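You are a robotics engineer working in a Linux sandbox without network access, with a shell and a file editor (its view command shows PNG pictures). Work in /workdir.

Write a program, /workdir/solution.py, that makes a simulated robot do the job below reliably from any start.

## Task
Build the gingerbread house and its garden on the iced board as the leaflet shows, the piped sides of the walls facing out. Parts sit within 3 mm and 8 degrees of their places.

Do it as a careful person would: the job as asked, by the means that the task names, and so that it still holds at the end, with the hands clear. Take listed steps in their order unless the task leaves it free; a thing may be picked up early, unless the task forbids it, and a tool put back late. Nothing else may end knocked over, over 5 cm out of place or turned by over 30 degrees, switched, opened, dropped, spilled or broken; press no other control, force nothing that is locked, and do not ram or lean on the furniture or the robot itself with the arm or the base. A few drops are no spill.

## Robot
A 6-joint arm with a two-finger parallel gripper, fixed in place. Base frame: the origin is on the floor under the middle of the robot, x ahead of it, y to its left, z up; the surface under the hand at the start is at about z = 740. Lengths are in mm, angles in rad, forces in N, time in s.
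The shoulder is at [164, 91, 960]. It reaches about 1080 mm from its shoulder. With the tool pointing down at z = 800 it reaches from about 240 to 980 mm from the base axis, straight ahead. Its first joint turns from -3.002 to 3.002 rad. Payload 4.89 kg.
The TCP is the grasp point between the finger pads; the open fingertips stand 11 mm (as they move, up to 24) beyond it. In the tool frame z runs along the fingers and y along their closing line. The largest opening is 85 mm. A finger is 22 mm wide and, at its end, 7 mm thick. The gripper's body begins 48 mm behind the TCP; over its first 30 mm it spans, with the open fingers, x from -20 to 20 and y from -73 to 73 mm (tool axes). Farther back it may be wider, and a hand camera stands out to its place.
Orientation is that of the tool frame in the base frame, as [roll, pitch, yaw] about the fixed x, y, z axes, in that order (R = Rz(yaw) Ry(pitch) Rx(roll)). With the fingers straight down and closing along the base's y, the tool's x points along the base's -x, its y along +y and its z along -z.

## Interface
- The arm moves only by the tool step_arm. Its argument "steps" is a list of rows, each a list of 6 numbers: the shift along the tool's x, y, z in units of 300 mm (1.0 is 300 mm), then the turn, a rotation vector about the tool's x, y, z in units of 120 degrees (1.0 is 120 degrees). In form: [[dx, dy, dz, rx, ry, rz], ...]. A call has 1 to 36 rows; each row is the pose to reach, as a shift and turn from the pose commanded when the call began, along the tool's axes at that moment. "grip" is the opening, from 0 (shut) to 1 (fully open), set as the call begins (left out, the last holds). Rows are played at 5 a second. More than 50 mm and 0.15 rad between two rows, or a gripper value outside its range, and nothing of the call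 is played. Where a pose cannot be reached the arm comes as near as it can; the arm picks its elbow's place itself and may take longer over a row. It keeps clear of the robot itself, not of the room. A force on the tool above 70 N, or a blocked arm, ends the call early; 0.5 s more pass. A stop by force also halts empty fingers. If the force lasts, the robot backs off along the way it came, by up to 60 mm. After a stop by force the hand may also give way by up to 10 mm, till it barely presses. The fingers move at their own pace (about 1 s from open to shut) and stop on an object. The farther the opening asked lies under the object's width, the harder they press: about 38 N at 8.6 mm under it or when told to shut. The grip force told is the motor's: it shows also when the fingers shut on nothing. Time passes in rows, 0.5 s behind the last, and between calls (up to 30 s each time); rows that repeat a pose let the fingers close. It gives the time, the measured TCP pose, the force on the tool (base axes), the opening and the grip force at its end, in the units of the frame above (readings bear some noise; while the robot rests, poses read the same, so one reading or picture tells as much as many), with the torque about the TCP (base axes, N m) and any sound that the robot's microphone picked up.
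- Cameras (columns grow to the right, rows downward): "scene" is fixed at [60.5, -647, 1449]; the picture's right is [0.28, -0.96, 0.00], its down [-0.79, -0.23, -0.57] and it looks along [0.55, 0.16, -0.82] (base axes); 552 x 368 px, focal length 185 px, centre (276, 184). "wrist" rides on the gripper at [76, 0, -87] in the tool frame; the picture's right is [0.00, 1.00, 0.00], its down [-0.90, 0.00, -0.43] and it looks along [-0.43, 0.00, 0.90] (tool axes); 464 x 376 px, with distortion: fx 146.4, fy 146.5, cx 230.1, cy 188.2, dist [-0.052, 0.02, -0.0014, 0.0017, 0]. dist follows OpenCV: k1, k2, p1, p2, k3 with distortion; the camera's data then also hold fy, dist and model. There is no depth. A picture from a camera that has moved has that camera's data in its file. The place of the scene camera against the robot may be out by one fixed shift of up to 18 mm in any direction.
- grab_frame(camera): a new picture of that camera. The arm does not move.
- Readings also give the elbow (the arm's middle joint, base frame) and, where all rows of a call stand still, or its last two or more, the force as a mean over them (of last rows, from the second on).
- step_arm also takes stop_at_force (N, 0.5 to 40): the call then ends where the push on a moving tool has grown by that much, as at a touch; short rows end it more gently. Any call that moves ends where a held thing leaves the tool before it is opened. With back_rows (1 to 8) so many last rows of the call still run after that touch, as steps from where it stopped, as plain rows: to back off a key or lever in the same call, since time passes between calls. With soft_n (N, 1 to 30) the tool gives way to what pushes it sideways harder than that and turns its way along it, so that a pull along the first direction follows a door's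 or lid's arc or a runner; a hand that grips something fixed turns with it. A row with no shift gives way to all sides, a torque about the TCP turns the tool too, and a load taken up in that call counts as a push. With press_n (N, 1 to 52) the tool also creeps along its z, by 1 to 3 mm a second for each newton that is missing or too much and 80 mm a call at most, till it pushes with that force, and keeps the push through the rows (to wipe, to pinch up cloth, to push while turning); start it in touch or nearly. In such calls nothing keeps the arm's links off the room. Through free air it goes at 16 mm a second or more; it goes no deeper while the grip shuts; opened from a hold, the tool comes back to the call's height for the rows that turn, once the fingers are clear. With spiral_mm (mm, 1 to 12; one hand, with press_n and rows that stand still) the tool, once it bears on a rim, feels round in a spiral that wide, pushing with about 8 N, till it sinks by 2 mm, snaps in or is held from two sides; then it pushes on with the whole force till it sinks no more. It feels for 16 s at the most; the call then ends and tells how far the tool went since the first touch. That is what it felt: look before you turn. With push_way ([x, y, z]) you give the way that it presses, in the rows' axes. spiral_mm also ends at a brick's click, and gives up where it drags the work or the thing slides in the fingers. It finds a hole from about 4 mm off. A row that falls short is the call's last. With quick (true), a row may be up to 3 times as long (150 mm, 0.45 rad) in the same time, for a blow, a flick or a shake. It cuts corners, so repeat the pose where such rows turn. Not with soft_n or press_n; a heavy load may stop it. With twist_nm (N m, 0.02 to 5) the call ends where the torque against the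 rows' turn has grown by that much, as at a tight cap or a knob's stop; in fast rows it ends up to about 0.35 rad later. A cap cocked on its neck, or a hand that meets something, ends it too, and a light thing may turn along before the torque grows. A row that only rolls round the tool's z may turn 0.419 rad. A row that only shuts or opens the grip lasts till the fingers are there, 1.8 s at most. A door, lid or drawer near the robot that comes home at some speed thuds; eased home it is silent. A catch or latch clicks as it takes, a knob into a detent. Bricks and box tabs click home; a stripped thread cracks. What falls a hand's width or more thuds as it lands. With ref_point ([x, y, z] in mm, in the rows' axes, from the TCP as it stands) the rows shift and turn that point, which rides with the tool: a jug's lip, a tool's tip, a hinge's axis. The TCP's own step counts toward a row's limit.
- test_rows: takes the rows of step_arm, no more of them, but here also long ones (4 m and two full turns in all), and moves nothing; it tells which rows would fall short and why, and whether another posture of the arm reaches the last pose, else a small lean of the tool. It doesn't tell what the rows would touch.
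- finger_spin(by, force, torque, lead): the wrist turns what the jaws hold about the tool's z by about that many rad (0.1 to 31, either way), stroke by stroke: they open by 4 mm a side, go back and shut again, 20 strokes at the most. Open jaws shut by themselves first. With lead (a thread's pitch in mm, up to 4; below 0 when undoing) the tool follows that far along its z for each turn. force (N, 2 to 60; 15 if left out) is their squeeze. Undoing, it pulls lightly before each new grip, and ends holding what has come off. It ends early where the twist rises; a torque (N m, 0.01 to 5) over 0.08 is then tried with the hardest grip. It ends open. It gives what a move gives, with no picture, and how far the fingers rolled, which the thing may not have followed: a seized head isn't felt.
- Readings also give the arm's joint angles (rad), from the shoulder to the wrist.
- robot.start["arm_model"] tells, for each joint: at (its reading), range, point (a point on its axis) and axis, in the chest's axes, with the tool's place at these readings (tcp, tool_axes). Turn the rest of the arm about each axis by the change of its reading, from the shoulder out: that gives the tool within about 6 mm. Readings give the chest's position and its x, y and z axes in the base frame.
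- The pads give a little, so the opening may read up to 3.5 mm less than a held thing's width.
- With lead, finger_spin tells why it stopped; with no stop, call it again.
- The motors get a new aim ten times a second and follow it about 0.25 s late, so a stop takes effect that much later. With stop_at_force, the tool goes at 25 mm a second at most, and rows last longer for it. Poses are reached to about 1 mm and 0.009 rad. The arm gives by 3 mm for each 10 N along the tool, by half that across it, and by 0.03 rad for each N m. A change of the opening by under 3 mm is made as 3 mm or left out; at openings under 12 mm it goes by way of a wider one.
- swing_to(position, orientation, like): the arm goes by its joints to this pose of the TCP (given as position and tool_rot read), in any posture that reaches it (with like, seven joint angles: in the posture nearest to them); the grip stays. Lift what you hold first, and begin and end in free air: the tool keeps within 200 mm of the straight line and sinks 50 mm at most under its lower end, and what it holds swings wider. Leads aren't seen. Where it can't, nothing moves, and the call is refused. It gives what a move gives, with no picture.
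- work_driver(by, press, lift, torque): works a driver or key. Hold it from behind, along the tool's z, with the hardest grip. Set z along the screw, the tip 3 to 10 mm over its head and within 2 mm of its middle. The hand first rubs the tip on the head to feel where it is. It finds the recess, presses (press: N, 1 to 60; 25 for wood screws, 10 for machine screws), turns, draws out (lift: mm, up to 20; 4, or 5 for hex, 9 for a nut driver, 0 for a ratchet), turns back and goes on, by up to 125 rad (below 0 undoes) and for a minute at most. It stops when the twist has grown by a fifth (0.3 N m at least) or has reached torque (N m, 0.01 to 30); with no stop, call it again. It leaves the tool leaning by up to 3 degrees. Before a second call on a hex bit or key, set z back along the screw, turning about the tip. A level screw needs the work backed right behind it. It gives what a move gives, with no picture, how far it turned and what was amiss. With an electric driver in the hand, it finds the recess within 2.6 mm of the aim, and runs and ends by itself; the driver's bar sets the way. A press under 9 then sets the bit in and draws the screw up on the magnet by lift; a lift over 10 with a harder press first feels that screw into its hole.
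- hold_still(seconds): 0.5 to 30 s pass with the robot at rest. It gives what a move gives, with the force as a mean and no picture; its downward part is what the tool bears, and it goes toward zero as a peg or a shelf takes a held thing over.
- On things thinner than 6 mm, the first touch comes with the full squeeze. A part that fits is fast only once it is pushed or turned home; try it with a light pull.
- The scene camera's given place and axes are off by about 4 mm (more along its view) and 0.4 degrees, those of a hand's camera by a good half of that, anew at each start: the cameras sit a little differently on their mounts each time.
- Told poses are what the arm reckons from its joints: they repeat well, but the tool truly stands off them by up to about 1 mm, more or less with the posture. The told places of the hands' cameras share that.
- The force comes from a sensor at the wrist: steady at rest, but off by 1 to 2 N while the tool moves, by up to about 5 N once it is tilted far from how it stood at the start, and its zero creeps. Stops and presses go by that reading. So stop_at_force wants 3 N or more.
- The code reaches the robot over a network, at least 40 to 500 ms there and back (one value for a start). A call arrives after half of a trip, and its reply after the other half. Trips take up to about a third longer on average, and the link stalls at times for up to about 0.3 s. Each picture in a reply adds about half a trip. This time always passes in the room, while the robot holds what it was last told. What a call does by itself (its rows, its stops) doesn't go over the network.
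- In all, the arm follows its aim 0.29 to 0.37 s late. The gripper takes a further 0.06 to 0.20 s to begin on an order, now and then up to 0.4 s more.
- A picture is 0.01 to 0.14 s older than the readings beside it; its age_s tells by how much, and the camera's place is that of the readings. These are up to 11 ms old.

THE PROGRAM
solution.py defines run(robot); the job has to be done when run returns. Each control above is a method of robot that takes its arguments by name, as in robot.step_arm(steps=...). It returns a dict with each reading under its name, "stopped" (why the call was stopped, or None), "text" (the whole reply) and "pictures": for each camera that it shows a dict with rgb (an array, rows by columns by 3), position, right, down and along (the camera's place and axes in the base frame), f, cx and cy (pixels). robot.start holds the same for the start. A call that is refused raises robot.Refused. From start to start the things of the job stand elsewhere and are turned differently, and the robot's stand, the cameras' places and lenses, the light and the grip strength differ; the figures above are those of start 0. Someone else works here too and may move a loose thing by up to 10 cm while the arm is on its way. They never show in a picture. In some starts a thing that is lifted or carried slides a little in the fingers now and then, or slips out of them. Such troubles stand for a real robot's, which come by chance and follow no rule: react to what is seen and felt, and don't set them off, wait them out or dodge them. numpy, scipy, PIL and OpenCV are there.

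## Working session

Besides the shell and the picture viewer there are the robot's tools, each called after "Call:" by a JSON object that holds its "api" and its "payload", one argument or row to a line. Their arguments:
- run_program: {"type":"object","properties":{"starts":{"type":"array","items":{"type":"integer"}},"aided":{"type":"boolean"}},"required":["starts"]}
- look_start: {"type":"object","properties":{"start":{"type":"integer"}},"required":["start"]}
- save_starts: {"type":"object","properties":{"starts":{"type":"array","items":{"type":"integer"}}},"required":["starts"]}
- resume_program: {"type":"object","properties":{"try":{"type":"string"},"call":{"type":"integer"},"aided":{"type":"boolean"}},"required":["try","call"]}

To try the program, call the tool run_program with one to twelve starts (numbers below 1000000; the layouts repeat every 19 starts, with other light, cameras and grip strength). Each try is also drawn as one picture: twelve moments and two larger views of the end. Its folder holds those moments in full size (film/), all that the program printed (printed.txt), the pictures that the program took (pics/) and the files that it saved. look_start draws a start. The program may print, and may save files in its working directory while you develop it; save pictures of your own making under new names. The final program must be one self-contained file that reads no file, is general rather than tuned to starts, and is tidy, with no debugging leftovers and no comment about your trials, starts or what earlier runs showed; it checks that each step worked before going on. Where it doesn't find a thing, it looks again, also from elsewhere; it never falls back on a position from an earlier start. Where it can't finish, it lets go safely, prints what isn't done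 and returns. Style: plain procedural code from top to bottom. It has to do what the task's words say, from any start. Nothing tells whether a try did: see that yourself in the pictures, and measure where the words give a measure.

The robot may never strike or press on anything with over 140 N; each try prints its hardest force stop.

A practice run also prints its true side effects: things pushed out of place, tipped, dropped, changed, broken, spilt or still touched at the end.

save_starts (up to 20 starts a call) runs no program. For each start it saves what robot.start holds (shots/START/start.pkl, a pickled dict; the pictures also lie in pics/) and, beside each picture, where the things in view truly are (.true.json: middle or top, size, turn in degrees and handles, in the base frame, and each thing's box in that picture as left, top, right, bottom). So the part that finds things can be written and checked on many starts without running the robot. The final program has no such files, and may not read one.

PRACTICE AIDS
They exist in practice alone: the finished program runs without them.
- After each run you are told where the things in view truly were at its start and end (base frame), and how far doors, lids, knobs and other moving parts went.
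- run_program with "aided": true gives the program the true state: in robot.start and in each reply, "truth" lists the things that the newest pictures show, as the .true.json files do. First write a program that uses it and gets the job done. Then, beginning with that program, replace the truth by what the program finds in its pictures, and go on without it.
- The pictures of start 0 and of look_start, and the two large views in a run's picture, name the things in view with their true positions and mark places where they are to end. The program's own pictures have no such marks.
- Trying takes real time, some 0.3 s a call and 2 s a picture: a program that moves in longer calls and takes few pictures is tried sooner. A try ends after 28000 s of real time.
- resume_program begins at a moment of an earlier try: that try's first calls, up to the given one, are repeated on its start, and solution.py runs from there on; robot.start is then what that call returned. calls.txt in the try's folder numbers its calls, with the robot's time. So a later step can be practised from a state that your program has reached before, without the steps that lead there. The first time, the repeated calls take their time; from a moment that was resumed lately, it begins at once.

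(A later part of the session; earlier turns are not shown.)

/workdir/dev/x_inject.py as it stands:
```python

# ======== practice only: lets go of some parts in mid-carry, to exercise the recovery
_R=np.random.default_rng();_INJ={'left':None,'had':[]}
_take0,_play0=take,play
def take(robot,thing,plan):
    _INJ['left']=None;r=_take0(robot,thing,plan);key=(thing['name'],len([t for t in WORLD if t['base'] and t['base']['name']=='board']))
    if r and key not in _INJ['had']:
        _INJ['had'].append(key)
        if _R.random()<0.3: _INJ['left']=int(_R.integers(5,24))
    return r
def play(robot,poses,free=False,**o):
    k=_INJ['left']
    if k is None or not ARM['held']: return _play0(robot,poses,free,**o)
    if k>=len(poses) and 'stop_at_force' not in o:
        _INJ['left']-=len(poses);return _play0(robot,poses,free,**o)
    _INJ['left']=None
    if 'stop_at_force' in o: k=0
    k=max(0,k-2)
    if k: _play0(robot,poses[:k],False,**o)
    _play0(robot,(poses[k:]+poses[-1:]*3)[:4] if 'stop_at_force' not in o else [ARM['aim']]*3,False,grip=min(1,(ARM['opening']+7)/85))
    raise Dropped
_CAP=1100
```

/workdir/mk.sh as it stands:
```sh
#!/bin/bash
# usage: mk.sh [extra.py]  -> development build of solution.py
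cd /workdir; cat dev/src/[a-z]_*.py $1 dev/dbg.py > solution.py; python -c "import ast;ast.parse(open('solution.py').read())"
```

Call:
{"api": "run_program", "payload": {
  "starts": [285,287,290,292,294,295,298,301]
}}

```text
start 285: the program ran to its end; ended at 1007 s after 465 calls; force stops 0; side effects: none; picture: runs/041_start285/film.png
truly, at the start (base frame, mm): iced board middle [433.0, -540.0, 750.0], turned -135.0 degrees; biscuit door middle [557.0, -359.0, 769.0], turned -135.0 degrees; ridge biscuit middle [94.0, -732.0, 762.0], turned -135.0 degrees; biscuit chimney middle [513.0, -218.0, 771.0], turned -63.0 degrees; iced snowman middle [239.0, -656.0, 775.0], turned -135.0 degrees; biscuit wall middle [706.0, -288.0, 777.0], turned -135.0 degrees; doorway gable middle [745.0, -334.0, 789.0], turned -135.0 degrees; roof biscuit middle [620.0, -136.0, 764.0], turned -4.0 degrees; forked tree half middle [649.0, -430.0, 779.0], turned -135.0 degrees; pointed tree half middle [607.0, -387.0, 784.0], turned -135.0 degrees; gingerbread man middle [603.0, -313.0, 778.0], turned -135.0 degrees; biscuit fence middle [674.0, -243.0, 763.0], turned -135.0 degrees; pink lollipop middle [445.0, -310.0, 746.0], turned -118.0 degrees; biscuit wall middle [169.0, -805.0, 777.0], turned -135.0 degrees; window gable middle [215.0, -844.0, 789.0], turned -135.0 degrees; roof biscuit middle [49.0, -653.0, 764.0], turned 24.0 degrees
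truly, at the end (base frame, mm): iced board middle [433.0, -540.0, 750.0], turned -135.0 degrees; ridge biscuit middle [469.0, -575.0, 851.0], turned -45.0 degrees; biscuit chimney middle [468.0, -575.0, 872.0], turned -135.0 degrees; iced snowman middle [333.0, -597.0, 781.0], turned -135.0 degrees; doorway gable middle [440.0, -547.0, 805.0], turned -135.0 degrees; roof biscuit middle [495.0, -548.0, 836.0], turned -45.0 degrees; forked tree half middle [554.0, -504.0, 785.0], turned -135.0 degrees; pointed tree half middle [555.0, -504.0, 800.0], turned 135.0 degrees; gingerbread man middle [455.0, -455.0, 784.0], turned -135.0 degrees; biscuit fence middle [430.0, -402.0, 769.0], turned -135.0 degrees; pink lollipop middle [344.0, -487.0, 775.0], turned 164.0 degrees; window gable middle [497.0, -603.0, 805.0], turned 45.0 degrees; roof biscuit middle [442.0, -601.0, 836.0], turned -45.0 degrees; forked tree half middle [398.0, -660.0, 785.0], turned -135.0 degrees; pointed tree half middle [398.0, -660.0, 800.0], turned -45.0 degrees; gingerbread man middle [358.0, -551.0, 784.0], turned -135.0 degrees
str str | The house and its garden are built.
calls 465 real 1836 cpu 124

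start 287: the program ran to its end; ended at 917 s after 440 calls; force stops 0; side effects: none; picture: runs/041_start287/film.png
truly, at the start (base frame, mm): iced board middle [474.0, -582.0, 750.0], turned -136.0 degrees; biscuit door middle [636.0, -392.0, 769.0], turned -137.0 degrees; ridge biscuit middle [133.0, -789.0, 762.0], turned -132.0 degrees; biscuit chimney middle [591.0, -367.0, 771.0], turned 118.0 degrees; iced snowman middle [274.0, -708.0, 775.0], turned -132.0 degrees; biscuit wall middle [787.0, -326.0, 777.0], turned -137.0 degrees; doorway gable middle [824.0, -374.0, 789.0], turned -137.0 degrees; roof biscuit middle [665.0, -267.0, 764.0], turned -109.0 degrees; forked tree half middle [726.0, -466.0, 779.0], turned -137.0 degrees; pointed tree half middle [685.0, -422.0, 784.0], turned -137.0 degrees; gingerbread man middle [684.0, -347.0, 778.0], turned -137.0 degrees; biscuit fence middle [757.0, -279.0, 763.0], turned -137.0 degrees; pink lollipop middle [776.0, -81.0, 746.0], turned -121.0 degrees; biscuit wall middle [211.0, -860.0, 777.0], turned -132.0 degrees; window gable middle [259.0, -896.0, 789.0], turned -132.0 degrees; roof biscuit middle [90.0, -751.0, 764.0], turned -132.0 degrees
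truly, at the end (base frame, mm): iced board middle [474.0, -582.0, 750.0], turned -136.0 degrees; biscuit door middle [452.0, -585.0, 775.0], turned 134.0 degrees; ridge biscuit middle [510.0, -618.0, 852.0], turned -46.0 degrees; biscuit chimney middle [509.0, -618.0, 873.0], turned 44.0 degrees; iced snowman middle [373.0, -638.0, 781.0], turned -136.0 degrees; biscuit wall middle [537.0, -592.0, 783.0], turned 134.0 degrees; doorway gable middle [482.0, -590.0, 805.0], turned -136.0 degrees; roof biscuit middle [483.0, -645.0, 836.0], turned 134.0 degrees; forked tree half middle [595.0, -549.0, 785.0], turned -136.0 degrees; pointed tree half middle [596.0, -549.0, 800.0], turned 134.0 degrees; gingerbread man middle [497.0, -498.0, 784.0], turned -136.0 degrees; biscuit fence middle [474.0, -444.0, 769.0], turned -136.0 degrees; pink lollipop middle [424.0, -492.0, 775.0], turned 84.0 degrees; biscuit wall middle [482.0, -645.0, 783.0], turned -46.0 degrees; window gable middle [537.0, -647.0, 805.0], turned 44.0 degrees; roof biscuit middle [537.0, -593.0, 836.0], turned -46.0 degrees
 | The house and its garden are built.
calls 440 real 1722 cpu 97

start 290: the program ran to its end; ended at 1228 s after 495 calls; force stops 0; side effects: none; picture: runs/041_start290/film.png
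truly, at the start (base frame, mm): iced board middle [551.0, -604.0, 750.0], turned -135.0 degrees; biscuit door middle [628.0, -359.0, 769.0], turned -135.0 degrees; ridge biscuit middle [156.0, -742.0, 762.0], turned -135.0 degrees; biscuit chimney middle [540.0, -241.0, 771.0], turned -22.0 degrees; iced snowman middle [301.0, -668.0, 775.0], turned -135.0 degrees; biscuit wall middle [776.0, -288.0, 777.0], turned -135.0 degrees; doorway gable middle [815.0, -334.0, 789.0], turned -135.0 degrees; roof biscuit middle [666.0, -144.0, 764.0], turned -99.0 degrees; forked tree half middle [720.0, -430.0, 779.0], turned -135.0 degrees; pointed tree half middle [677.0, -387.0, 784.0], turned -135.0 degrees; gingerbread man middle [674.0, -313.0, 778.0], turned -135.0 degrees; biscuit fence middle [745.0, -243.0, 763.0], turned -135.0 degrees; biscuit wall middle [230.0, -817.0, 777.0], turned -135.0 degrees; window gable middle [276.0, -856.0, 789.0], turned -135.0 degrees; roof biscuit middle [69.0, -712.0, 764.0], turned 148.0 degrees; forked tree half middle [371.0, -760.0, 779.0], turned -135.0 degrees
truly, at the end (base frame, mm): iced board middle [551.0, -604.0, 750.0], turned -135.0 degrees; biscuit door middle [528.0, -607.0, 775.0], turned 135.0 degrees; ridge biscuit middle [587.0, -639.0, 851.0], turned -46.0 degrees; biscuit chimney middle [588.0, -639.0, 872.0], turned 44.0 degrees; iced snowman middle [451.0, -661.0, 781.0], turned -136.0 degrees; biscuit wall middle [614.0, -612.0, 783.0], turned 135.0 degrees; doorway gable middle [559.0, -611.0, 805.0], turned -135.0 degrees; roof biscuit middle [614.0, -613.0, 836.0], turned -45.0 degrees; forked tree half middle [672.0, -569.0, 785.0], turned -135.0 degrees; pointed tree half middle [672.0, -568.0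, 800.0], turned 135.0 degrees; gingerbread man middle [573.0, -519.0, 784.0], turned -135.0 degrees; biscuit fence middle [549.0, -466.0, 769.0], turned -135.0 degrees; pink lollipop middle [500.0, -515.0, 775.0], turned -157.0 degrees; biscuit wall middle [560.0, -666.0, 783.0], turned -45.0 degrees; window gable middle [615.0, -667.0, 805.0], turned 45.0 degrees; roof biscuit middle [560.0, -665.0, 836.0], turned 135.0 degrees
NOPLAN-loll room-loll drag-loll str str | The house and its garden are built.
calls 495 real 2026 cpu 167

start 292: the program ran to its end; ended at 1080 s after 501 calls; force stops 0; side effects: none; picture: runs/041_start292/film.png
truly, at the start (base frame, mm): iced board middle [443.0, -522.0, 750.0], turned 138.0 degrees; biscuit door middle [510.0, -304.0, 769.0], turned -142.0 degrees; ridge biscuit middle [88.0, -727.0, 762.0], turned -131.0 degrees; biscuit chimney middle [619.0, -91.0, 771.0], turned -3.0 degrees; biscuit wall middle [666.0, -251.0, 777.0], turned -142.0 degrees; doorway gable middle [699.0, -302.0, 789.0], turned -142.0 degrees; roof biscuit middle [520.0, -144.0, 764.0], turned -75.0 degrees; forked tree half middle [593.0, -385.0, 779.0], turned -142.0 degrees; pointed tree half middle [556.0, -338.0, 784.0], turned -142.0 degrees; gingerbread man middle [561.0, -264.0, 778.0], turned -142.0 degrees; biscuit fence middle [640.0, -202.0, 763.0], turned -142.0 degrees; pink lollipop middle [454.0, -208.0, 769.0], turned -142.0 degrees; biscuit wall middle [167.0, -797.0, 777.0], turned -131.0 degrees; window gable middle [215.0, -833.0, 789.0], turned -131.0 degrees; roof biscuit middle [-5.0, -666.0, 761.0], turned -129.0 degrees; forked tree half middle [305.0, -732.0, 779.0], turned -131.0 degrees
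truly, at the end (base frame, mm): iced board middle [443.0, -522.0, 750.0], turned 138.0 degrees; ridge biscuit middle [409.0, -558.0, 852.0], turned -132.0 degrees; biscuit chimney middle [410.0, -559.0, 872.0], turned -42.0 degrees; iced snowman middle [379.0, -425.0, 781.0], turned -42.0 degrees; biscuit wall middle [438.0, -584.0, 783.0], turned 48.0 degrees; doorway gable middle [436.0, -530.0, 805.0], turned 138.0 degrees; roof biscuit middle [437.0, -585.0, 836.0], turned -132.0 degrees; forked tree half middle [485.0, -640.0, 785.0], turned 138.0 degrees; pointed tree half middle [485.0, -639.0, 800.0], turned -132.0 degrees; gingerbread man middle [426.0, -447.0, 784.0], turned 138.0 degrees; biscuit fence middle [438.0, -384.0, 769.0], turned 138.0 degrees; pink lollipop middle [490.0, -430.0, 775.0], turned -154.0 degrees; window gable middle [383.0, -589.0, 805.0], turned -42.0 degrees; roof biscuit middle [382.0, -534.0, 836.0], turned -132.0 degrees; forked tree half middle [321.0, -493.0, 785.0], turned -42.0 degrees; pointed tree half middle [321.0, -493.0, 800.0], turned -132.0 degrees
str str | The house and its garden are built.
calls 501 real 1958 cpu 175

start 294: the program ran to its end; ended at 1170 s after 552 calls; force stops 0; side effects: none; picture: runs/041_start294/film.png
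truly, at the start (base frame, mm): iced board middle [599.0, -533.0, 750.0], turned -50.0 degrees; biscuit door middle [669.0, -328.0, 769.0], turned -137.0 degrees; ridge biscuit middle [229.0, -710.0, 762.0], turned -131.0 degrees; biscuit chimney middle [737.0, -228.0, 771.0], turned -145.0 degrees; iced snowman middle [369.0, -626.0, 775.0], turned -131.0 degrees; biscuit wall middle [820.0, -263.0, 777.0], turned -137.0 degrees; doorway gable middle [857.0, -310.0, 789.0], turned -137.0 degrees; roof biscuit middle [783.0, -108.0, 764.0], turned 94.0 degrees; forked tree half middle [758.0, -402.0, 779.0], turned -137.0 degrees; pointed tree half middle [718.0, -358.0, 784.0], turned -137.0 degrees; gingerbread man middle [717.0, -284.0, 778.0], turned -137.0 degrees; biscuit fence middle [790.0, -216.0, 763.0], turned -137.0 degrees; pink lollipop middle [605.0, -237.0, 769.0], turned -137.0 degrees; biscuit wall middle [308.0, -779.0, 777.0], turned -131.0 degrees; window gable middle [356.0, -815.0, 789.0], turned -131.0 degrees; roof biscuit middle [186.0, -671.0, 764.0], turned -131.0 degrees
truly, at the end (base frame, mm): iced board middle [599.0, -533.0, 750.0], turned -50.0 degrees; biscuit door middle [601.0, -556.0, 775.0], turned -140.0 degrees; ridge biscuit middle [637.0, -501.0, 851.0], turned -140.0 degrees; biscuit chimney middle [638.0, -502.0, 872.0], turned 130.0 degrees; iced snowman middle [648.0, -638.0, 781.0], turned -50.0 degrees; biscuit wall middle [662.0, -530.0, 783.0], turned 40.0 degrees; doorway gable middle [606.0, -528.0, 805.0], turned -50.0 degrees; roof biscuit middle [613.0, -473.0, 836.0], turned 40.0 degrees; forked tree half middle [716.0, -578.0, 785.0], turned 130.0 degrees; pointed tree half middle [715.0, -578.0,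 800.0], turned -140.0 degrees; gingerbread man middle [516.0, -505.0, 784.0], turned 130.0 degrees; biscuit fence middle [461.0, -525.0, 769.0], turned 130.0 degrees; pink lollipop middle [506.0, -578.0, 775.0], turned -157.0 degrees; biscuit wall middle [613.0, -472.0, 783.0], turned -140.0 degrees; window gable middle [668.0, -476.0, 805.0], turned 130.0 degrees; roof biscuit middle [661.0, -531.0, 836.0], turned -140.0 degrees
seek-roof det-loll | The house and its garden are built.
calls 552 real 2057 cpu 201

start 295: the program ran to its end; ended at 1232 s after 613 calls; force stops 0; side effects: none; picture: runs/041_start295/film.png
truly, at the start (base frame, mm): iced board middle [618.0, -501.0, 750.0], turned 129.0 degrees; biscuit door middle [658.0, -249.0, 769.0], turned -134.0 degrees; ridge biscuit middle [218.0, -630.0, 762.0], turned -129.0 degrees; biscuit chimney middle [750.0, -57.0, 771.0], turned 59.0 degrees; iced snowman middle [354.0, -540.0, 775.0], turned -129.0 degrees; biscuit wall middle [806.0, -176.0, 777.0], turned -134.0 degrees; doorway gable middle [845.0, -221.0, 789.0], turned -134.0 degrees; roof biscuit middle [646.0, -49.0, 764.0], turned -114.0 degrees; forked tree half middle [752.0, -318.0, 779.0], turned -134.0 degrees; pointed tree half middle [708.0, -277.0, 784.0], turned -134.0 degrees; gingerbread man middle [704.0, -202.0, 778.0], turned -134.0 degrees; biscuit fence middle [773.0, -130.0, 763.0], turned -134.0 degrees; pink lollipop middle [529.0, -162.0, 746.0], turned 152.0 degrees; biscuit wall middle [300.0, -696.0, 777.0], turned -129.0 degrees; window gable middle [350.0, -729.0, 789.0], turned -129.0 degrees; roof biscuit middle [145.0, -576.0, 764.0], turned -117.0 degrees
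truly, at the end (base frame, mm): iced board middle [618.0, -501.0, 750.0], turned 129.0 degrees; ridge biscuit middle [580.0, -530.0, 852.0], turned -140.0 degrees; biscuit chimney middle [581.0, -530.0, 873.0], turned -50.0 degrees; iced snowman middle [572.0, -394.0, 781.0], turned -51.0 degrees; doorway gable middle [610.0, -506.0, 805.0], turned 129.0 degrees; roof biscuit middle [603.0, -560.0, 836.0], turned -141.0 degrees; forked tree half middle [641.0, -623.0, 785.0], turned 129.0 degrees; pointed tree half middle [642.0, -623.0, 800.0], turned -141.0 degrees; gingerbread man middle [615.0, -423.0, 784.0], turned 129.0 degrees; biscuit fence middle [636.0, -364.0, 769.0], turned 129.0 degrees; pink lollipop middle [711.0, -459.0, 775.0], turned -91.0 degrees; window gable middle [549.0, -556.0, 805.0], turned -51.0 degrees; roof biscuit middle [556.0, -502.0, 836.0], turned -141.0 degrees; forked tree half middle [503.0, -452.0, 785.0], turned -51.0 degrees; pointed tree half middle [503.0, -452.0, 800.0], turned -141.0 degrees; gingerbread man middle [701.0, -531.0, 784.0], turned -51.0 degrees
DROP-loll seek-loll det-loll nopeck-loll str str | The house and its garden are built.
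calls 613 real 2175 cpu 155

start 298: the program ran to its end; ended at 1094 s after 524 calls; force stops 0; side effects: none; picture: runs/041_start298/film.png
truly, at the start (base frame, mm): iced board middle [469.0, -434.0, 750.0], turned -135.0 degrees; biscuit door middle [596.0, -240.0, 769.0], turned -131.0 degrees; ridge biscuit middle [124.0, -610.0, 762.0], turned -135.0 degrees; biscuit chimney middle [725.0, -391.0, 750.0], turned 179.0 degrees; iced snowman middle [269.0, -535.0, 775.0], turned -135.0 degrees; biscuit wall middle [739.0, -159.0, 777.0], turned -131.0 degrees; doorway gable middle [781.0, -202.0, 789.0], turned -131.0 degrees; roof biscuit middle [565.0, -156.0, 764.0], turned 49.0 degrees; forked tree half middle [693.0, -304.0, 779.0], turned -131.0 degrees; pointed tree half middle [647.0, -265.0, 784.0], turned -131.0 degrees; gingerbread man middle [639.0, -191.0, 778.0], turned -131.0 degrees; biscuit fence middle [704.0, -115.0, 763.0], turned -131.0 degrees; pink lollipop middle [706.0, -23.0, 753.0], turned 97.0 degrees; biscuit wall middle [199.0, -684.0, 777.0], turned -135.0 degrees; window gable middle [245.0, -723.0, 789.0], turned -135.0 degrees; roof biscuit middle [83.0, -569.0, 764.0], turned -135.0 degrees
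truly, at the end (base frame, mm): iced board middle [469.0, -434.0, 750.0], turned -135.0 degrees; ridge biscuit middle [503.0, -469.0, 851.0], turned -45.0 degrees; biscuit chimney middle [502.0, -468.0, 872.0], turned -135.0 degrees; iced snowman middle [368.0, -492.0, 781.0], turned -135.0 degrees; doorway gable middle [475.0, -441.0, 805.0], turned -135.0 degrees; roof biscuit middle [477.0, -496.0, 836.0], turned -45.0 degrees; forked tree half middle [589.0, -398.0, 785.0], turned -135.0 degrees; pointed tree half middle [589.0, -398.0, 800.0], turned 135.0 degrees; gingerbread man middle [490.0, -348.0, 784.0], turned -135.0 degrees; biscuit fence middle [465.0, -295.0, 769.0], turned -135.0 degrees; pink lollipop middle [415.0, -343.0, 775.0], turned 19.0 degrees; window gable middle [532.0, -497.0, 805.0], turned 45.0 degrees; roof biscuit middle [530.0, -442.0, 836.0], turned -45.0 degrees; forked tree half middle [433.0, -554.0, 785.0], turned -135.0 degrees; pointed tree half middle [432.0, -554.0, 800.0], turned -45.0 degrees; gingerbread man middle [393.0, -445.0, 784.0], turned -135.0 degrees
det-chim DROP-poin seek-poin det-loll str str | The house and its garden are built.
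calls 524 real 1914 cpu 140

start 301: the program ran to its end; ended at 1063 s after 502 calls; force stops 0; side effects: none; picture: runs/041_start301/film.png
truly, at the start (base frame, mm): iced board middle [492.0, -355.0, 750.0], turned 141.0 degrees; biscuit door middle [628.0, -218.0, 769.0], turned -135.0 degrees; ridge biscuit middle [147.0, -613.0, 762.0], turned -128.0 degrees; biscuit chimney middle [752.0, 21.0, 750.0], turned -47.0 degrees; iced snowman middle [282.0, -522.0, 775.0], turned -128.0 degrees; biscuit wall middle [776.0, -147.0, 777.0], turned -135.0 degrees; doorway gable middle [815.0, -193.0, 789.0], turned -135.0 degrees; roof biscuit middle [660.0, -52.0, 764.0], turned 179.0 degrees; forked tree half middle [720.0, -288.0, 779.0], turned -135.0 degrees; pointed tree half middle [677.0, -246.0, 784.0], turned -135.0 degrees; gingerbread man middle [674.0, -172.0, 778.0], turned -135.0 degrees; biscuit fence middle [745.0, -101.0, 763.0], turned -135.0 degrees; pink lollipop middle [561.0, -129.0, 769.0], turned -135.0 degrees; biscuit wall middle [230.0, -678.0, 777.0], turned -128.0 degrees; window gable middle [280.0, -711.0, 789.0], turned -128.0 degrees; roof biscuit middle [87.0, -539.0, 764.0], turned -128.0 degrees
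truly, at the end (base frame, mm): iced board middle [492.0, -355.0, 750.0], turned 141.0 degrees; ridge biscuit middle [460.0, -394.0, 851.0], turned -130.0 degrees; biscuit chimney middle [460.0, -393.0, 872.0], turned -40.0 degrees; iced snowman middle [425.0, -261.0, 781.0], turned -40.0 degrees; biscuit wall middle [490.0, -418.0, 783.0], turned 51.0 degrees; doorway gable middle [485.0, -363.0, 805.0], turned 140.0 degrees; roof biscuit middle [489.0, -418.0, 836.0], turned -130.0 degrees; forked tree half middle [539.0, -471.0, 785.0], turned 140.0 degrees; pointed tree half middle [538.0, -471.0, 800.0], turned -130.0 degrees; gingerbread man middle [472.0, -281.0, 784.0], turned 140.0 degrees; biscuit fence middle [482.0, -217.0, 769.0], turned 140.0 degrees; pink lollipop middle [536.0, -262.0, 775.0], turned -145.0 degrees; biscuit wall middle [431.0, -370.0, 783.0], turned -130.0 degrees; window gable middle [434.0, -424.0, 805.0], turned -40.0 degrees; roof biscuit middle [431.0, -369.0, 836.0], turned -130.0 degrees; forked tree half middle [369.0, -332.0, 785.0], turned -40.0 degrees
DROP-wind seek-wind det-wind | The house and its garden are built.
calls 502 real 1880 cpu 158
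```

```bash
cd /workdir && cat dev/ev.sh; ls runs/041_start301; ls runs/041_start301/film; cat dev/dbg.py | head -100
```

```text
#!/bin/bash
# usage: ev.sh run from to : event lines between two call numbers
grep -v -E "     fit|sightings|coverage|piping|choose_plan|  ! " /workdir/runs/$1*/log.txt | awk -v a=$2 -v b=$3 '{if(match($0,/@[0-9]+/)) n=substr($0,RSTART+1,RLENGTH-1)+0; else if($1=="=====") n=$NF+0; if(n>=a&&n<=b) print}' | sed 's/ yaw / /g;s/ tilt /\//g;s/ cpu [0-9]*//;s/opening //;s/  */ /g;s/\([0-9][0-9]\)\.[0-9]/\1/g;s/ -> ([^)]*)//' | cut -c1-${4:-140}
calls.txt
film
film.png
log.pkl
log.txt
pics
printed.txt
solution.py
00_0s.png
01_29s.png
02_84s.png
03_146s.png
04_189s.png
05_245s.png
06_346s.png
07_437s.png
08_541s.png
09_669s.png
10_869s.png
11_1063s.png


# ======== development wrapper
import pickle as _pk, time as _tm, traceback as _tb, builtins as _b
_LOG={'calls':[],'fits':[],'plans':[],'marks':[]}
_EV=[]
np.set_printoptions(precision=2,suppress=True,linewidth=170)
_F=open('log.txt','w')
def print(*a,**k): _b.print(*a,**k,file=_F,flush=True)
def _p(T):
    z=T[:3,2];return '(%.1f,%.1f,%.1f yaw %.1f tilt %.1f)'%(*T[:3,3],np.degrees(yaw_of(T)),np.degrees(np.arccos(np.clip(z[2],-1,1))))
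def _w(): return [(t['name'],t['pose'],t['base'] and t['base']['name']) for t in WORLD]
def _n(): return _LOG.get('n',0)
class _Rec:
    def __init__(s,r): s.r=r;s.start=r.start;s.Refused=r.Refused;s.n=0
    def __getattr__(s,k):
        def f(**kw):
            if s.n==globals().get('_CAP'): s.n+=1; raise Failed('cap')
            r=getattr(s.r,k)(**kw);s.n+=1
            q={a:b for a,b in r.items() if a!='pictures'}
            if r.get('pictures'):
                q['pictures']={c:{**p,'rgb':cv2.imencode('.png',p['rgb'])[1]} for c,p in r['pictures'].items()}
                for p in r['pictures'].values(): p['n']=s.n
            _LOG['calls'].append((k,kw,q,ARM.get('aim'),_w() if r.get('pictures') else None));_LOG['n']=s.n
            h=[l for l in r['text'].split('\n') if 'heard' in l]
            if h or (r.get('stopped') and 'changed by as much' not in r['stopped']): print('  !',s.n,(r['stopped'] or '')[:70],h)
            return r
        return f
_mv=make_view
def make_view(p):
    v=_mv(p);v['n']=p.get('n',0);return v
_rf=refine
def refine(thing,views,sigma,edges=None,*a,**k):
    p0=thing['pose'];r=_rf(thing,views,sigma,edges,*a,**k);d=difference(p0,thing['pose'])
    print('     fit',thing['name'],[v['n'] for v in views],'share %.2f'%r,'d',np.r_[d[:3],np.degrees(d[3:])].round(1),_p(thing['pose']))
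    _LOG['fits'].append(dict(name=thing['name'],views=[v['n'] for v in views],before=p0,pose=thing['pose'],share=r,eye=dict(EYE),world=_w()))
    return r
def _wrap(name,after,before=None):
    f=globals()[name]
    def g(*a,**k):
        if before: before(*a)
        t=_tm.process_time();r=f(*a,**k);s=after(r,*a)
        if s: print('  %s@%d:'%(name,_n()),s,'cpu %.0f'%(_tm.process_time()-t) if _tm.process_time()-t>4 else '')
        return r
    globals()[name]=g
def _ev(s): _EV.append(s);return s
def _pl(r,thing): 
    _LOG['plans'].append(dict(name=thing['name'],pose=thing['pose'],plan=r,world=_w(),n=_n()))
    return 'cost %.1f w %.0f tool %s -> %s goal %s'%(r['cost'],r['width'],_p(r['tool']),_p(r['goal']@r['hand']),_p(r['goal']))
_wrap('coverage',lambda r,t,v:'%s %.2f'%(t['name'],r))
_wrap('piping',lambda r,t,v,s:'%d %.3f'%(s,r))
_wrap('sightings',lambda r,n,v,*a:'%s %s'%(n,[_p(p) for p in r[:4]]))
_wrap('examine',lambda r,ro,n,g:'%s %s %s'%(n,r and _p(r['pose']),r and r['base'] and r['base']['name']))
_wrap('seek',lambda r,ro,n,s:_ev('seek-'+n[:4]+('' if r else '-NONE')))
_wrap('confirm',lambda r,ro,t:None if r else _ev('unconf-'+t['name'][:4]))
_wrap('choose_plan',lambda r,t,*a:None if r[1] else _ev('det-'+t['name'][:4]) if r[0] else (_LOG['plans'].append(dict(name=t['name'],pose=t['pose'],plan=None,world=_w(),n=_n())),_ev('NOPLAN-'+t['name'][:4]))[1])
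_wrap('make_room',lambda r,*a:None,lambda ro,t,*a:print('  ',_ev('room-'+t['name'][:4])))
_wrap('drag',lambda r,ro,t,*a:_ev('drag-'+t['name'][:4]+('' if r else '-NONE')))
_wrap('choose_drag',lambda r,t,*a:r and '%s %s'%(_p(r[0]),r[1]))
_wrap('straighten',lambda r,*a:_ev('str'))
_wrap('transfer',lambda r,*a:None,lambda ro,t,p,g:print('  plan@%d'%_n(),_pl(p,t),g))
_wrap('take',lambda r,ro,t,p:'opening %.1f force %.1f'%(ARM['opening'],ARM['squeeze']) if r else _ev('miss-'+t['name'][:4]))
_wrap('sink',lambda r,ro,t,p:'%.1f xy %s'%(r,(ARM['pose'][:2,3]-t[:2,3]).round(1)))
_wrap('slide_in_fingers',lambda r,*a:'%.1f'%r)
_wrap('spiral',lambda r,*a:'ok' if r is not None else _ev('nospiral-'+ARM['held']['name'][:4]))
_wrap('peck',lambda r,ro,t,*a:'ok %s'%(r[:2,3]-t[:2,3]) if r is not None else _ev('nopeck-'+ARM['held']['name'][:4]))
_wrap('seek_dropped',lambda r,*a:None,lambda ro:print('  ',_ev('DROP-'+ARM['held']['name'][:4]),_p(ARM['pose'])))
_wrap('search_base',lambda r,b,*a:(_ev('rebase') if len(WORLD)>21 else '')+' %s %s'%(b['name'],r))
_wrap('put_aside',lambda r,ro,t:_ev('aside-'+t['name'][:4]))
_wrap('review',lambda r,*a:_ev('amiss%s'%r) if r else 'none')
_wrap('build',lambda r,ro,b,k,d,*a:'done %s'%np.round(np.array(pose_gap(LEAFLET[k][0],d[k]['pose'],b['pose']@LEAFLET[k][1]))*(1,57.3),1) if r else _ev('FAIL-'+LEAFLET[k][0][:4]),lambda ro,b,k,*a:print('=====',LEAFLET[k][0],_n()))
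_run=run
def run(robot):
    t0=_tm.time();rec=_Rec(robot)
    _LOG['start']=robot.start
    try: _run(rec)
    except Exception: print(_tb.format_exc());_ev('EXCEPTION')
    _LOG['world']=_w();_LOG['eye']=EYE
    _pk.dump(_LOG,open('log.pkl','wb'))
    print('EVENTS',' '.join(_EV))
    _b.print(' '.join(_EV)[-300:],'|',open('log.txt').read().split('\n')[-3][:100])
    _b.print('calls',rec.n,'real %.0f'%(_tm.time()-t0),'cpu %.0f'%_tm.process_time())
```

View /workdir/runs/041_start301/film.png

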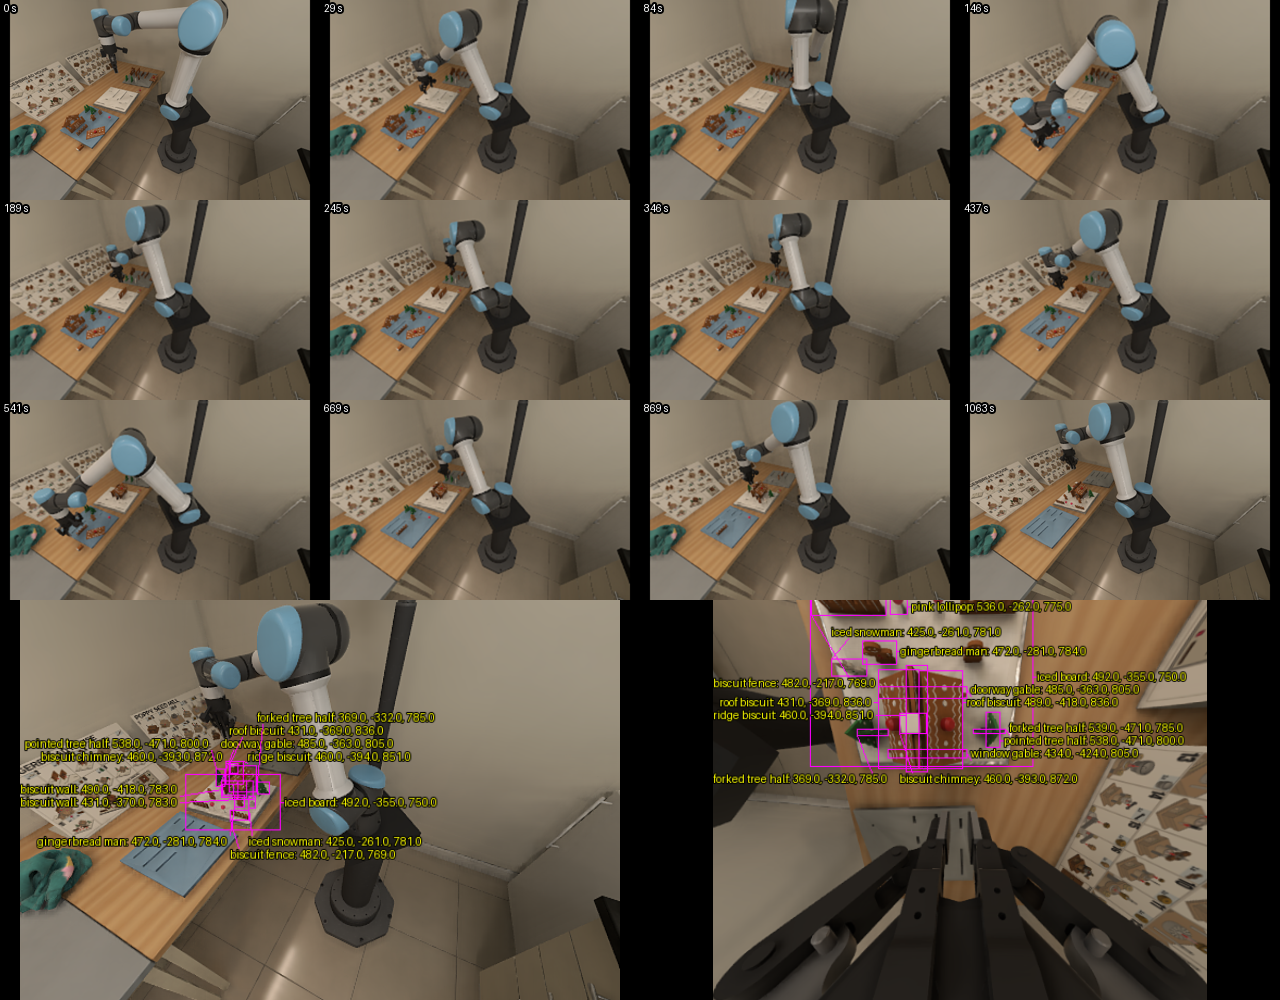

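```bash
cd /workdir && cp -r dev/src dev/src_041 && ./mk.sh dev/x_inject.py
```

```text
(no output)
```

Call:
{"api": "run_program", "payload": {
  "starts": [266,271,274,269],
  "aided": true
}}

```text
start 266: the program ran to its end; ended at 1958 s after 856 calls; force stops 0; side effects: none; picture: runs/042_start266/film.png
truly, at the start (base frame, mm): iced board middle [433.0, -540.0, 750.0], turned -135.0 degrees; biscuit door middle [557.0, -359.0, 769.0], turned -135.0 degrees; ridge biscuit middle [94.0, -732.0, 762.0], turned -135.0 degrees; biscuit chimney middle [513.0, -218.0, 771.0], turned -63.0 degrees; iced snowman middle [239.0, -656.0, 775.0], turned -135.0 degrees; biscuit wall middle [706.0, -289.0, 777.0], turned -135.0 degrees; doorway gable middle [745.0, -335.0, 789.0], turned -135.0 degrees; roof biscuit middle [620.0, -137.0, 764.0], turned -4.0 degrees; forked tree half middle [649.0, -430.0, 779.0], turned -135.0 degrees; pointed tree half middle [607.0, -388.0, 784.0], turned -135.0 degrees; gingerbread man middle [603.0, -313.0, 778.0], turned -135.0 degrees; biscuit fence middle [674.0, -243.0, 763.0], turned -135.0 degrees; pink lollipop middle [445.0, -310.0, 746.0], turned -118.0 degrees; biscuit wall middle [169.0, -805.0, 777.0], turned -135.0 degrees; window gable middle [215.0, -844.0, 789.0], turned -135.0 degrees; roof biscuit middle [49.0, -653.0, 764.0], turned 24.0 degrees
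truly, at the end (base frame, mm): iced board middle [433.0, -540.0, 750.0], turned -135.0 degrees; biscuit door middle [410.0, -543.0, 775.0], turned 135.0 degrees; ridge biscuit middle [469.0, -575.0, 852.0], turned -45.0 degrees; biscuit chimney middle [469.0, -575.0, 872.0], turned -135.0 degrees; iced snowman middle [333.0, -598.0, 781.0], turned -135.0 degrees; biscuit wall middle [496.0, -548.0, 783.0], turned 135.0 degrees; doorway gable middle [441.0, -547.0, 805.0], turned -135.0 degrees; roof biscuit middle [496.0, -549.0, 836.0], turned -45.0 degrees; forked tree half middle [554.0, -504.0, 785.0], turned -134.0 degrees; pointed tree half middle [554.0, -504.0, 800.0], turned 135.0 degrees; gingerbread man middle [454.0, -454.0, 784.0], turned -135.0 degrees; biscuit fence middle [430.0, -402.0, 769.0], turned -134.0 degrees; pink lollipop middle [344.0, -487.0, 775.0], turned 164.0 degrees; biscuit wall middle [442.0, -602.0, 783.0], turned -45.0 degrees; window gable middle [498.0, -604.0, 805.0], turned 45.0 degrees; roof biscuit middle [443.0, -602.0, 836.0], turned -45.0 degrees
DROP-wind seek-wind det-wind DROP-door seek-door det-door DROP-door seek-door det-door miss-door det-door miss-door det-door det-door room-door DROP-fork seek-fork det-door det-door det-door DROP-ridg seek-ridg det-ridg DROP-fork seek-fork | The house and its garden are built.
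calls 856 real 2767 cpu 411

start 271: the program ran to its end; ended at 1740 s after 669 calls; force stops 0; side effects: none; picture: runs/042_start271/film.png
truly, at the start (base frame, mm): iced board middle [551.0, -604.0, 750.0], turned -135.0 degrees; biscuit door middle [628.0, -359.0, 769.0], turned -135.0 degrees; ridge biscuit middle [156.0, -742.0, 762.0], turned -135.0 degrees; biscuit chimney middle [540.0, -241.0, 771.0], turned -22.0 degrees; biscuit wall middle [776.0, -288.0, 777.0], turned -135.0 degrees; doorway gable middle [815.0, -334.0, 789.0], turned -135.0 degrees; roof biscuit middle [666.0, -144.0, 764.0], turned -99.0 degrees; forked tree half middle [720.0, -430.0, 779.0], turned -135.0 degrees; pointed tree half middle [677.0, -387.0, 784.0], turned -135.0 degrees; gingerbread man middle [674.0, -313.0, 778.0], turned -135.0 degrees; biscuit fence middle [745.0, -243.0, 763.0], turned -135.0 degrees; biscuit wall middle [230.0, -817.0, 777.0], turned -135.0 degrees; window gable middle [276.0, -856.0, 789.0], turned -135.0 degrees; roof biscuit middle [69.0, -712.0, 764.0], turned 148.0 degrees; forked tree half middle [371.0, -760.0, 779.0], turned -135.0 degrees; pointed tree half middle [329.0, -718.0, 784.0], turned -135.0 degrees
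truly, at the end (base frame, mm): iced board middle [551.0, -604.0, 750.0], turned -135.0 degrees; biscuit door middle [528.0, -608.0, 775.0], turned 135.0 degrees; ridge biscuit middle [586.0, -639.0, 852.0], turned -46.0 degrees; biscuit chimney middle [586.0, -639.0, 872.0], turned 45.0 degrees; iced snowman middle [450.0, -661.0, 781.0], turned -135.0 degrees; doorway gable middle [559.0, -611.0, 805.0], turned -136.0 degrees; roof biscuit middle [613.0, -613.0, 836.0], turned -45.0 degrees; forked tree half middle [672.0, -569.0, 785.0], turned -135.0 degrees; pointed tree half middle [672.0, -569.0, 800.0], turned 135.0 degrees; gingerbread man middle [573.0, -520.0, 784.0], turned -136.0 degrees; biscuit fence middle [549.0, -466.0, 769.0], turned -134.0 degrees; pink lollipop middle [499.0, -515.0, 775.0], turned -44.0 degrees; window gable middle [615.0, -668.0, 805.0], turned 44.0 degrees; roof biscuit middle [560.0, -665.0, 836.0], turned -45.0 degrees; forked tree half middle [515.0, -724.0, 785.0], turned -135.0 degrees; pointed tree half middle [514.0, -724.0, 800.0], turned -46.0 degrees
DROP-roof seek-roof unconf-snow DROP-snow seek-snow-NONE DROP-man seek-man det-man det-loll DROP-loll seek-loll DROP-loll seek-loll str | The house and its garden are built.
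calls 669 real 2400 cpu 395

start 274: the program ran to its end; ended at 1753 s after 744 calls; force stops 0; side effects: none; picture: runs/042_start274/film.png
truly, at the start (base frame, mm): iced board middle [439.0, -403.0, 750.0], turned -138.0 degrees; biscuit door middle [566.0, -185.0, 769.0], turned -142.0 degrees; ridge biscuit middle [80.0, -594.0, 762.0], turned -137.0 degrees; biscuit chimney middle [683.0, -308.0, 751.0], turned -64.0 degrees; iced snowman middle [227.0, -525.0, 775.0], turned -137.0 degrees; biscuit wall middle [722.0, -133.0, 777.0], turned -142.0 degrees; doorway gable middle [755.0, -183.0, 789.0], turned -142.0 degrees; roof biscuit middle [585.0, -38.0, 764.0], turned 176.0 degrees; forked tree half middle [649.0, -266.0, 779.0], turned -142.0 degrees; pointed tree half middle [612.0, -219.0, 784.0], turned -142.0 degrees; gingerbread man middle [617.0, -145.0, 778.0], turned -142.0 degrees; biscuit fence middle [695.0, -83.0, 763.0], turned -142.0 degrees; pink lollipop middle [510.0, -90.0, 769.0], turned -142.0 degrees; biscuit wall middle [151.0, -671.0, 777.0], turned -137.0 degrees; window gable middle [196.0, -711.0, 789.0], turned -137.0 degrees; roof biscuit middle [57.0, -516.0, 764.0], turned 55.0 degrees
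truly, at the end (base frame, mm): iced board middle [439.0, -403.0, 750.0], turned -138.0 degrees; ridge biscuit middle [472.0, -440.0, 851.0], turned -48.0 degrees; biscuit chimney middle [473.0, -441.0, 872.0], turned -138.0 degrees; iced snowman middle [335.0, -456.0, 781.0], turned -138.0 degrees; doorway gable middle [446.0, -410.0, 805.0], turned -138.0 degrees; roof biscuit middle [501.0, -415.0, 836.0], turned 132.0 degrees; forked tree half middle [561.0, -374.0, 785.0], turned -137.0 degrees; pointed tree half middle [561.0, -374.0, 800.0], turned 132.0 degrees; gingerbread man middle [464.0, -319.0, 784.0], turned -138.0 degrees; biscuit fence middle [442.0, -265.0, 769.0], turned -138.0 degrees; pink lollipop middle [391.0, -311.0, 775.0], turned -175.0 degrees; window gable middle [499.0, -470.0, 805.0], turned 42.0 degrees; roof biscuit middle [445.0, -466.0, 836.0], turned 132.0 degrees; forked tree half middle [397.0, -521.0, 785.0], turned -138.0 degrees; pointed tree half middle [396.0, -521.0, 800.0], turned -48.0 degrees; gingerbread man middle [363.0, -411.0, 784.0], turned -138.0 degrees
DROP-door seek-door DROP-door seek-door det-door det-door DROP-roof seek-roof det-chim DROP-fork seek-fork DROP-poin seek-poin det-poin DROP-loll seek-loll det-loll | The house and its garden are built.
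calls 744 real 2379 cpu 249

start 269: the program ran to its end; ended at 2522 s after 1101 calls; force stops 0; side effects: none; picture: runs/042_start269/film.png
truly, at the start (base frame, mm): iced board middle [426.0, -474.0, 750.0], turned -46.0 degrees; biscuit door middle [555.0, -298.0, 769.0], turned -135.0 degrees; ridge biscuit middle [91.0, -643.0, 762.0], turned -138.0 degrees; biscuit chimney middle [508.0, -213.0, 771.0], turned 49.0 degrees; iced snowman middle [240.0, -577.0, 775.0], turned -138.0 degrees; biscuit wall middle [703.0, -226.0, 777.0], turned -135.0 degrees; doorway gable middle [742.0, -272.0, 789.0], turned -135.0 degrees; roof biscuit middle [586.0, -145.0, 764.0], turned 99.0 degrees; forked tree half middle [647.0, -368.0, 779.0], turned -135.0 degrees; pointed tree half middle [604.0, -326.0, 784.0], turned -135.0 degrees; gingerbread man middle [600.0, -252.0, 778.0], turned -135.0 degrees; biscuit fence middle [671.0, -180.0, 763.0], turned -135.0 degrees; pink lollipop middle [432.0, -249.0, 762.0], turned -34.0 degrees; biscuit wall middle [161.0, -722.0, 777.0], turned -138.0 degrees; window gable middle [205.0, -763.0, 789.0], turned -138.0 degrees; roof biscuit middle [94.0, -540.0, 764.0], turned 135.0 degrees
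truly, at the end (base frame, mm): iced board middle [426.0, -474.0, 750.0], turned -46.0 degrees; biscuit door middle [429.0, -498.0, 775.0], turned -136.0 degrees; ridge biscuit middle [91.0, -643.0, 762.0], turned -138.0 degrees; iced snowman middle [482.0, -575.0, 781.0], turned -46.0 degrees; biscuit wall middle [488.0, -467.0, 783.0], turned 44.0 degrees; doorway gable middle [433.0, -468.0, 805.0], turned -46.0 degrees; roof biscuit middle [586.0, -565.0, 752.0], turned 42.0 degrees; forked tree half middle [545.0, -512.0, 785.0], turned 134.0 degrees; pointed tree half middle [545.0, -512.0, 800.0], turned -136.0 degrees; gingerbread man middle [600.0, -252.0, 778.0], turned -135.0 degrees; biscuit fence middle [671.0, -180.0, 763.0], turned -135.0 degrees; biscuit wall middle [435.0, -413.0, 783.0], turned -136.0 degrees; window gable middle [491.0, -412.0, 805.0], turned 134.0 degrees; forked tree half middle [392.0, -354.0, 785.0], turned -45.0 degrees; pointed tree half middle [454.0, -289.0, 752.0], turned -14.0 degrees; gingerbread man middle [437.0, -550.0, 784.0], turned -46.0 degrees
poin seek-poin unconf-poin seek-poin det-poin miss-poin det-poin miss-poin det-poin room-poin DROP-loll seek-loll det-poin miss-poin det-poin miss-poin det-poin miss-poin det-poin room-poin drag-poin det-poin miss-poin det-poin miss-poin FAIL-poin DROP-snow seek-snow-NONE seek-snow det-snow det-snow | Not in place: roof, roof, ridge, chimney, pointed tree, man, lollipop, lollipop, fence, fence
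calls 1102 real 3525 cpu 714
```

```bash
cd /workdir && tail -1 runs/042_start269/log.txt | cut -c1-1500; grep -n "=====" runs/042_start269/log.txt | awk '{printf "%s %s %s | ",$2,$3,$4}'
```

```text
EVENTS DROP-wall seek-wall det-wall DROP-roof seek-roof NOPLAN-roof room-roof drag-roof NOPLAN-roof room-roof drag-roof NOPLAN-roof room-roof drag-roof NOPLAN-roof room-roof drag-roof NOPLAN-roof room-roof drag-roof NOPLAN-roof room-roof drag-roof FAIL-roof NOPLAN-roof room-roof drag-roof NOPLAN-roof room-roof drag-roof NOPLAN-roof room-roof drag-roof seek-roof NOPLAN-roof room-roof drag-roof NOPLAN-roof room-roof drag-roof NOPLAN-roof room-roof drag-roof FAIL-roof drag-roof aside-roof DROP-fork seek-fork DROP-poin seek-poin unconf-poin seek-poin det-poin miss-poin det-poin miss-poin det-poin room-poin DROP-loll seek-loll det-poin miss-poin det-poin miss-poin det-poin miss-poin det-poin room-poin drag-poin det-poin miss-poin det-poin miss-poin FAIL-poin DROP-snow seek-snow-NONE seek-snow det-snow det-snow
wall 52  | wall 71  | wall 102  | window gable 144 | doorway gable 163 | door 182  | roof 201  | roof 238  | roof 372  | forked tree 518 | forked tree 558 | forked tree 590 | pointed tree 598 | pointed tree 617 | pointed tree 648 | pointed tree 781 | snowman 927  | snowman 987  | man 1081  | man 1100  | 
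```

View /workdir/runs/042_start269/film.png

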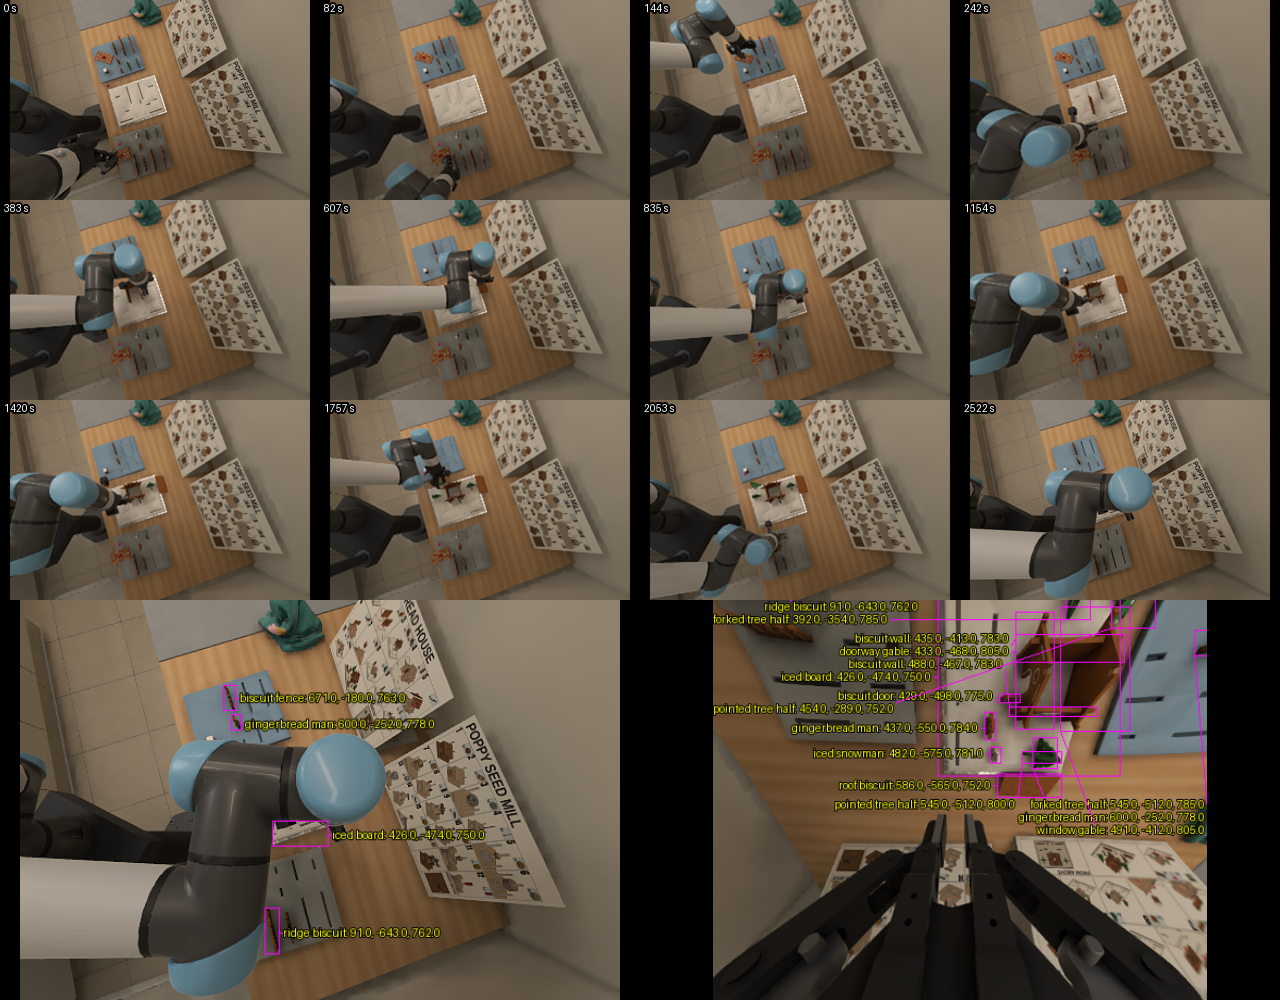

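```bash
cd /workdir && dev/ev.sh 042_start269 201 300 170 | head -50; echo ......; dev/ev.sh 042_start269 617 800 190 | head -80
```

```text
 build@201: done [0.7 0.3] 
===== roof 201
 examine@209: roof (585,-145,754 99/0.0) None
 plan@209 cost 7.5 w 66 tool (585,-145,772 -81/180) goal (482,-460,828 44/40) []
 take@213: 65 force 5.1 
 DROP-roof (490,-470,887 -135/140)
 examine@230: roof (590,-570,760 42/151) None
 seek@230: seek-roof
 review@238: none 
===== roof 238
 examine@246: roof (590,-570,761 -137/151) None
 room-roof
 choose_drag@246: (589,-569,793 100/180) [ 6.95 -399 0. ] 
 drag@251: drag-roof 
 examine@259: roof (590,-570,761 -137/151) None
 review@267: none 
 room-roof
 choose_drag@267: (589,-568,793 10/180) [ 6.95 -399 0. ] 
 drag@272: drag-roof 
 examine@280: roof (590,-569,762 42/151) None
 review@288: none 
 room-roof
 choose_drag@288: (589,-568,793 120/180) [ 15. -258 0. ] 
 drag@293: drag-roof 
......
 build@617: done [0.6 0.2] 
===== pointed tree 617
 plan@621 cost 6.6 w 6 tool (265,-628,830 41/179) goal (392,-353,760 -135/0.0) [60, 30]
 take@625: 5.2 force 24 
 DROP-poin (266,-625,889 42/179)
 examine@640: pointed tree (265,-627,744 41/0.2) grey rack
 seek@640: seek-poin
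 review@648: none 
===== pointed tree 648
 plan@652 cost 6.5 w 6 tool (282,-613,790 -138/165) goal (392,-353,760 44/0.0) [60, 30]
 take@656: 5.2 force 25 
 sink@662: 41 xy [-0.1 -0.5] 
 sink@665: 12 xy [ 0.3 -0.4] 
 slide_in_fingers@666: 12 
 sink@668: 29 xy [ 0.1 -0.4] 
 spiral@669: ok 
 sink@671: 26 xy [0.4 0.3] 
 confirm@677: unconf-poin 
 examine@685: pointed tree None None 
 examine@697: pointed tree (475,-338,758 -175/101) None
 seek@697: seek-poin
 review@705: none 
 plan@705 cost 15 w 60 tool (483,-341,776 99/152) goal (616,-85,757 135/90) []
 take@713: miss-poin 
 examine@721: pointed tree (471,-337,759 2.0/101) None
 review@729: none 
 plan@729 cost 14 w 60 tool (480,-340,776 -82/150) goal (616,-85,757 -44/90) []
 take@737: miss-poin 
 examine@745: pointed tree (468,-336,759 1.6/102) None
 review@753: none 
 room-poin
 examine@757: lollipop (428,-255,749 -25/152) None 
 plan@757 cost 17 w 18 tool (426,-260,770 64/165) goal (561,-175,767 15/80) []
 take@761: 17 force 26 
 DROP-loll (466,-228,860 80/168)
 examine@773: lollipop (488,-208,762 -55/80) None 
 seek@773: seek-loll 
 review@781: none 
===== pointed tree 781
 examine@789: pointed tree (468,-336,760 1.5/102) None
 plan@789 cost 18 w 60 tool (477,-339,777 -82/150) goal (616,-85,757 -44/90) []
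 take@797: miss-poin 
```

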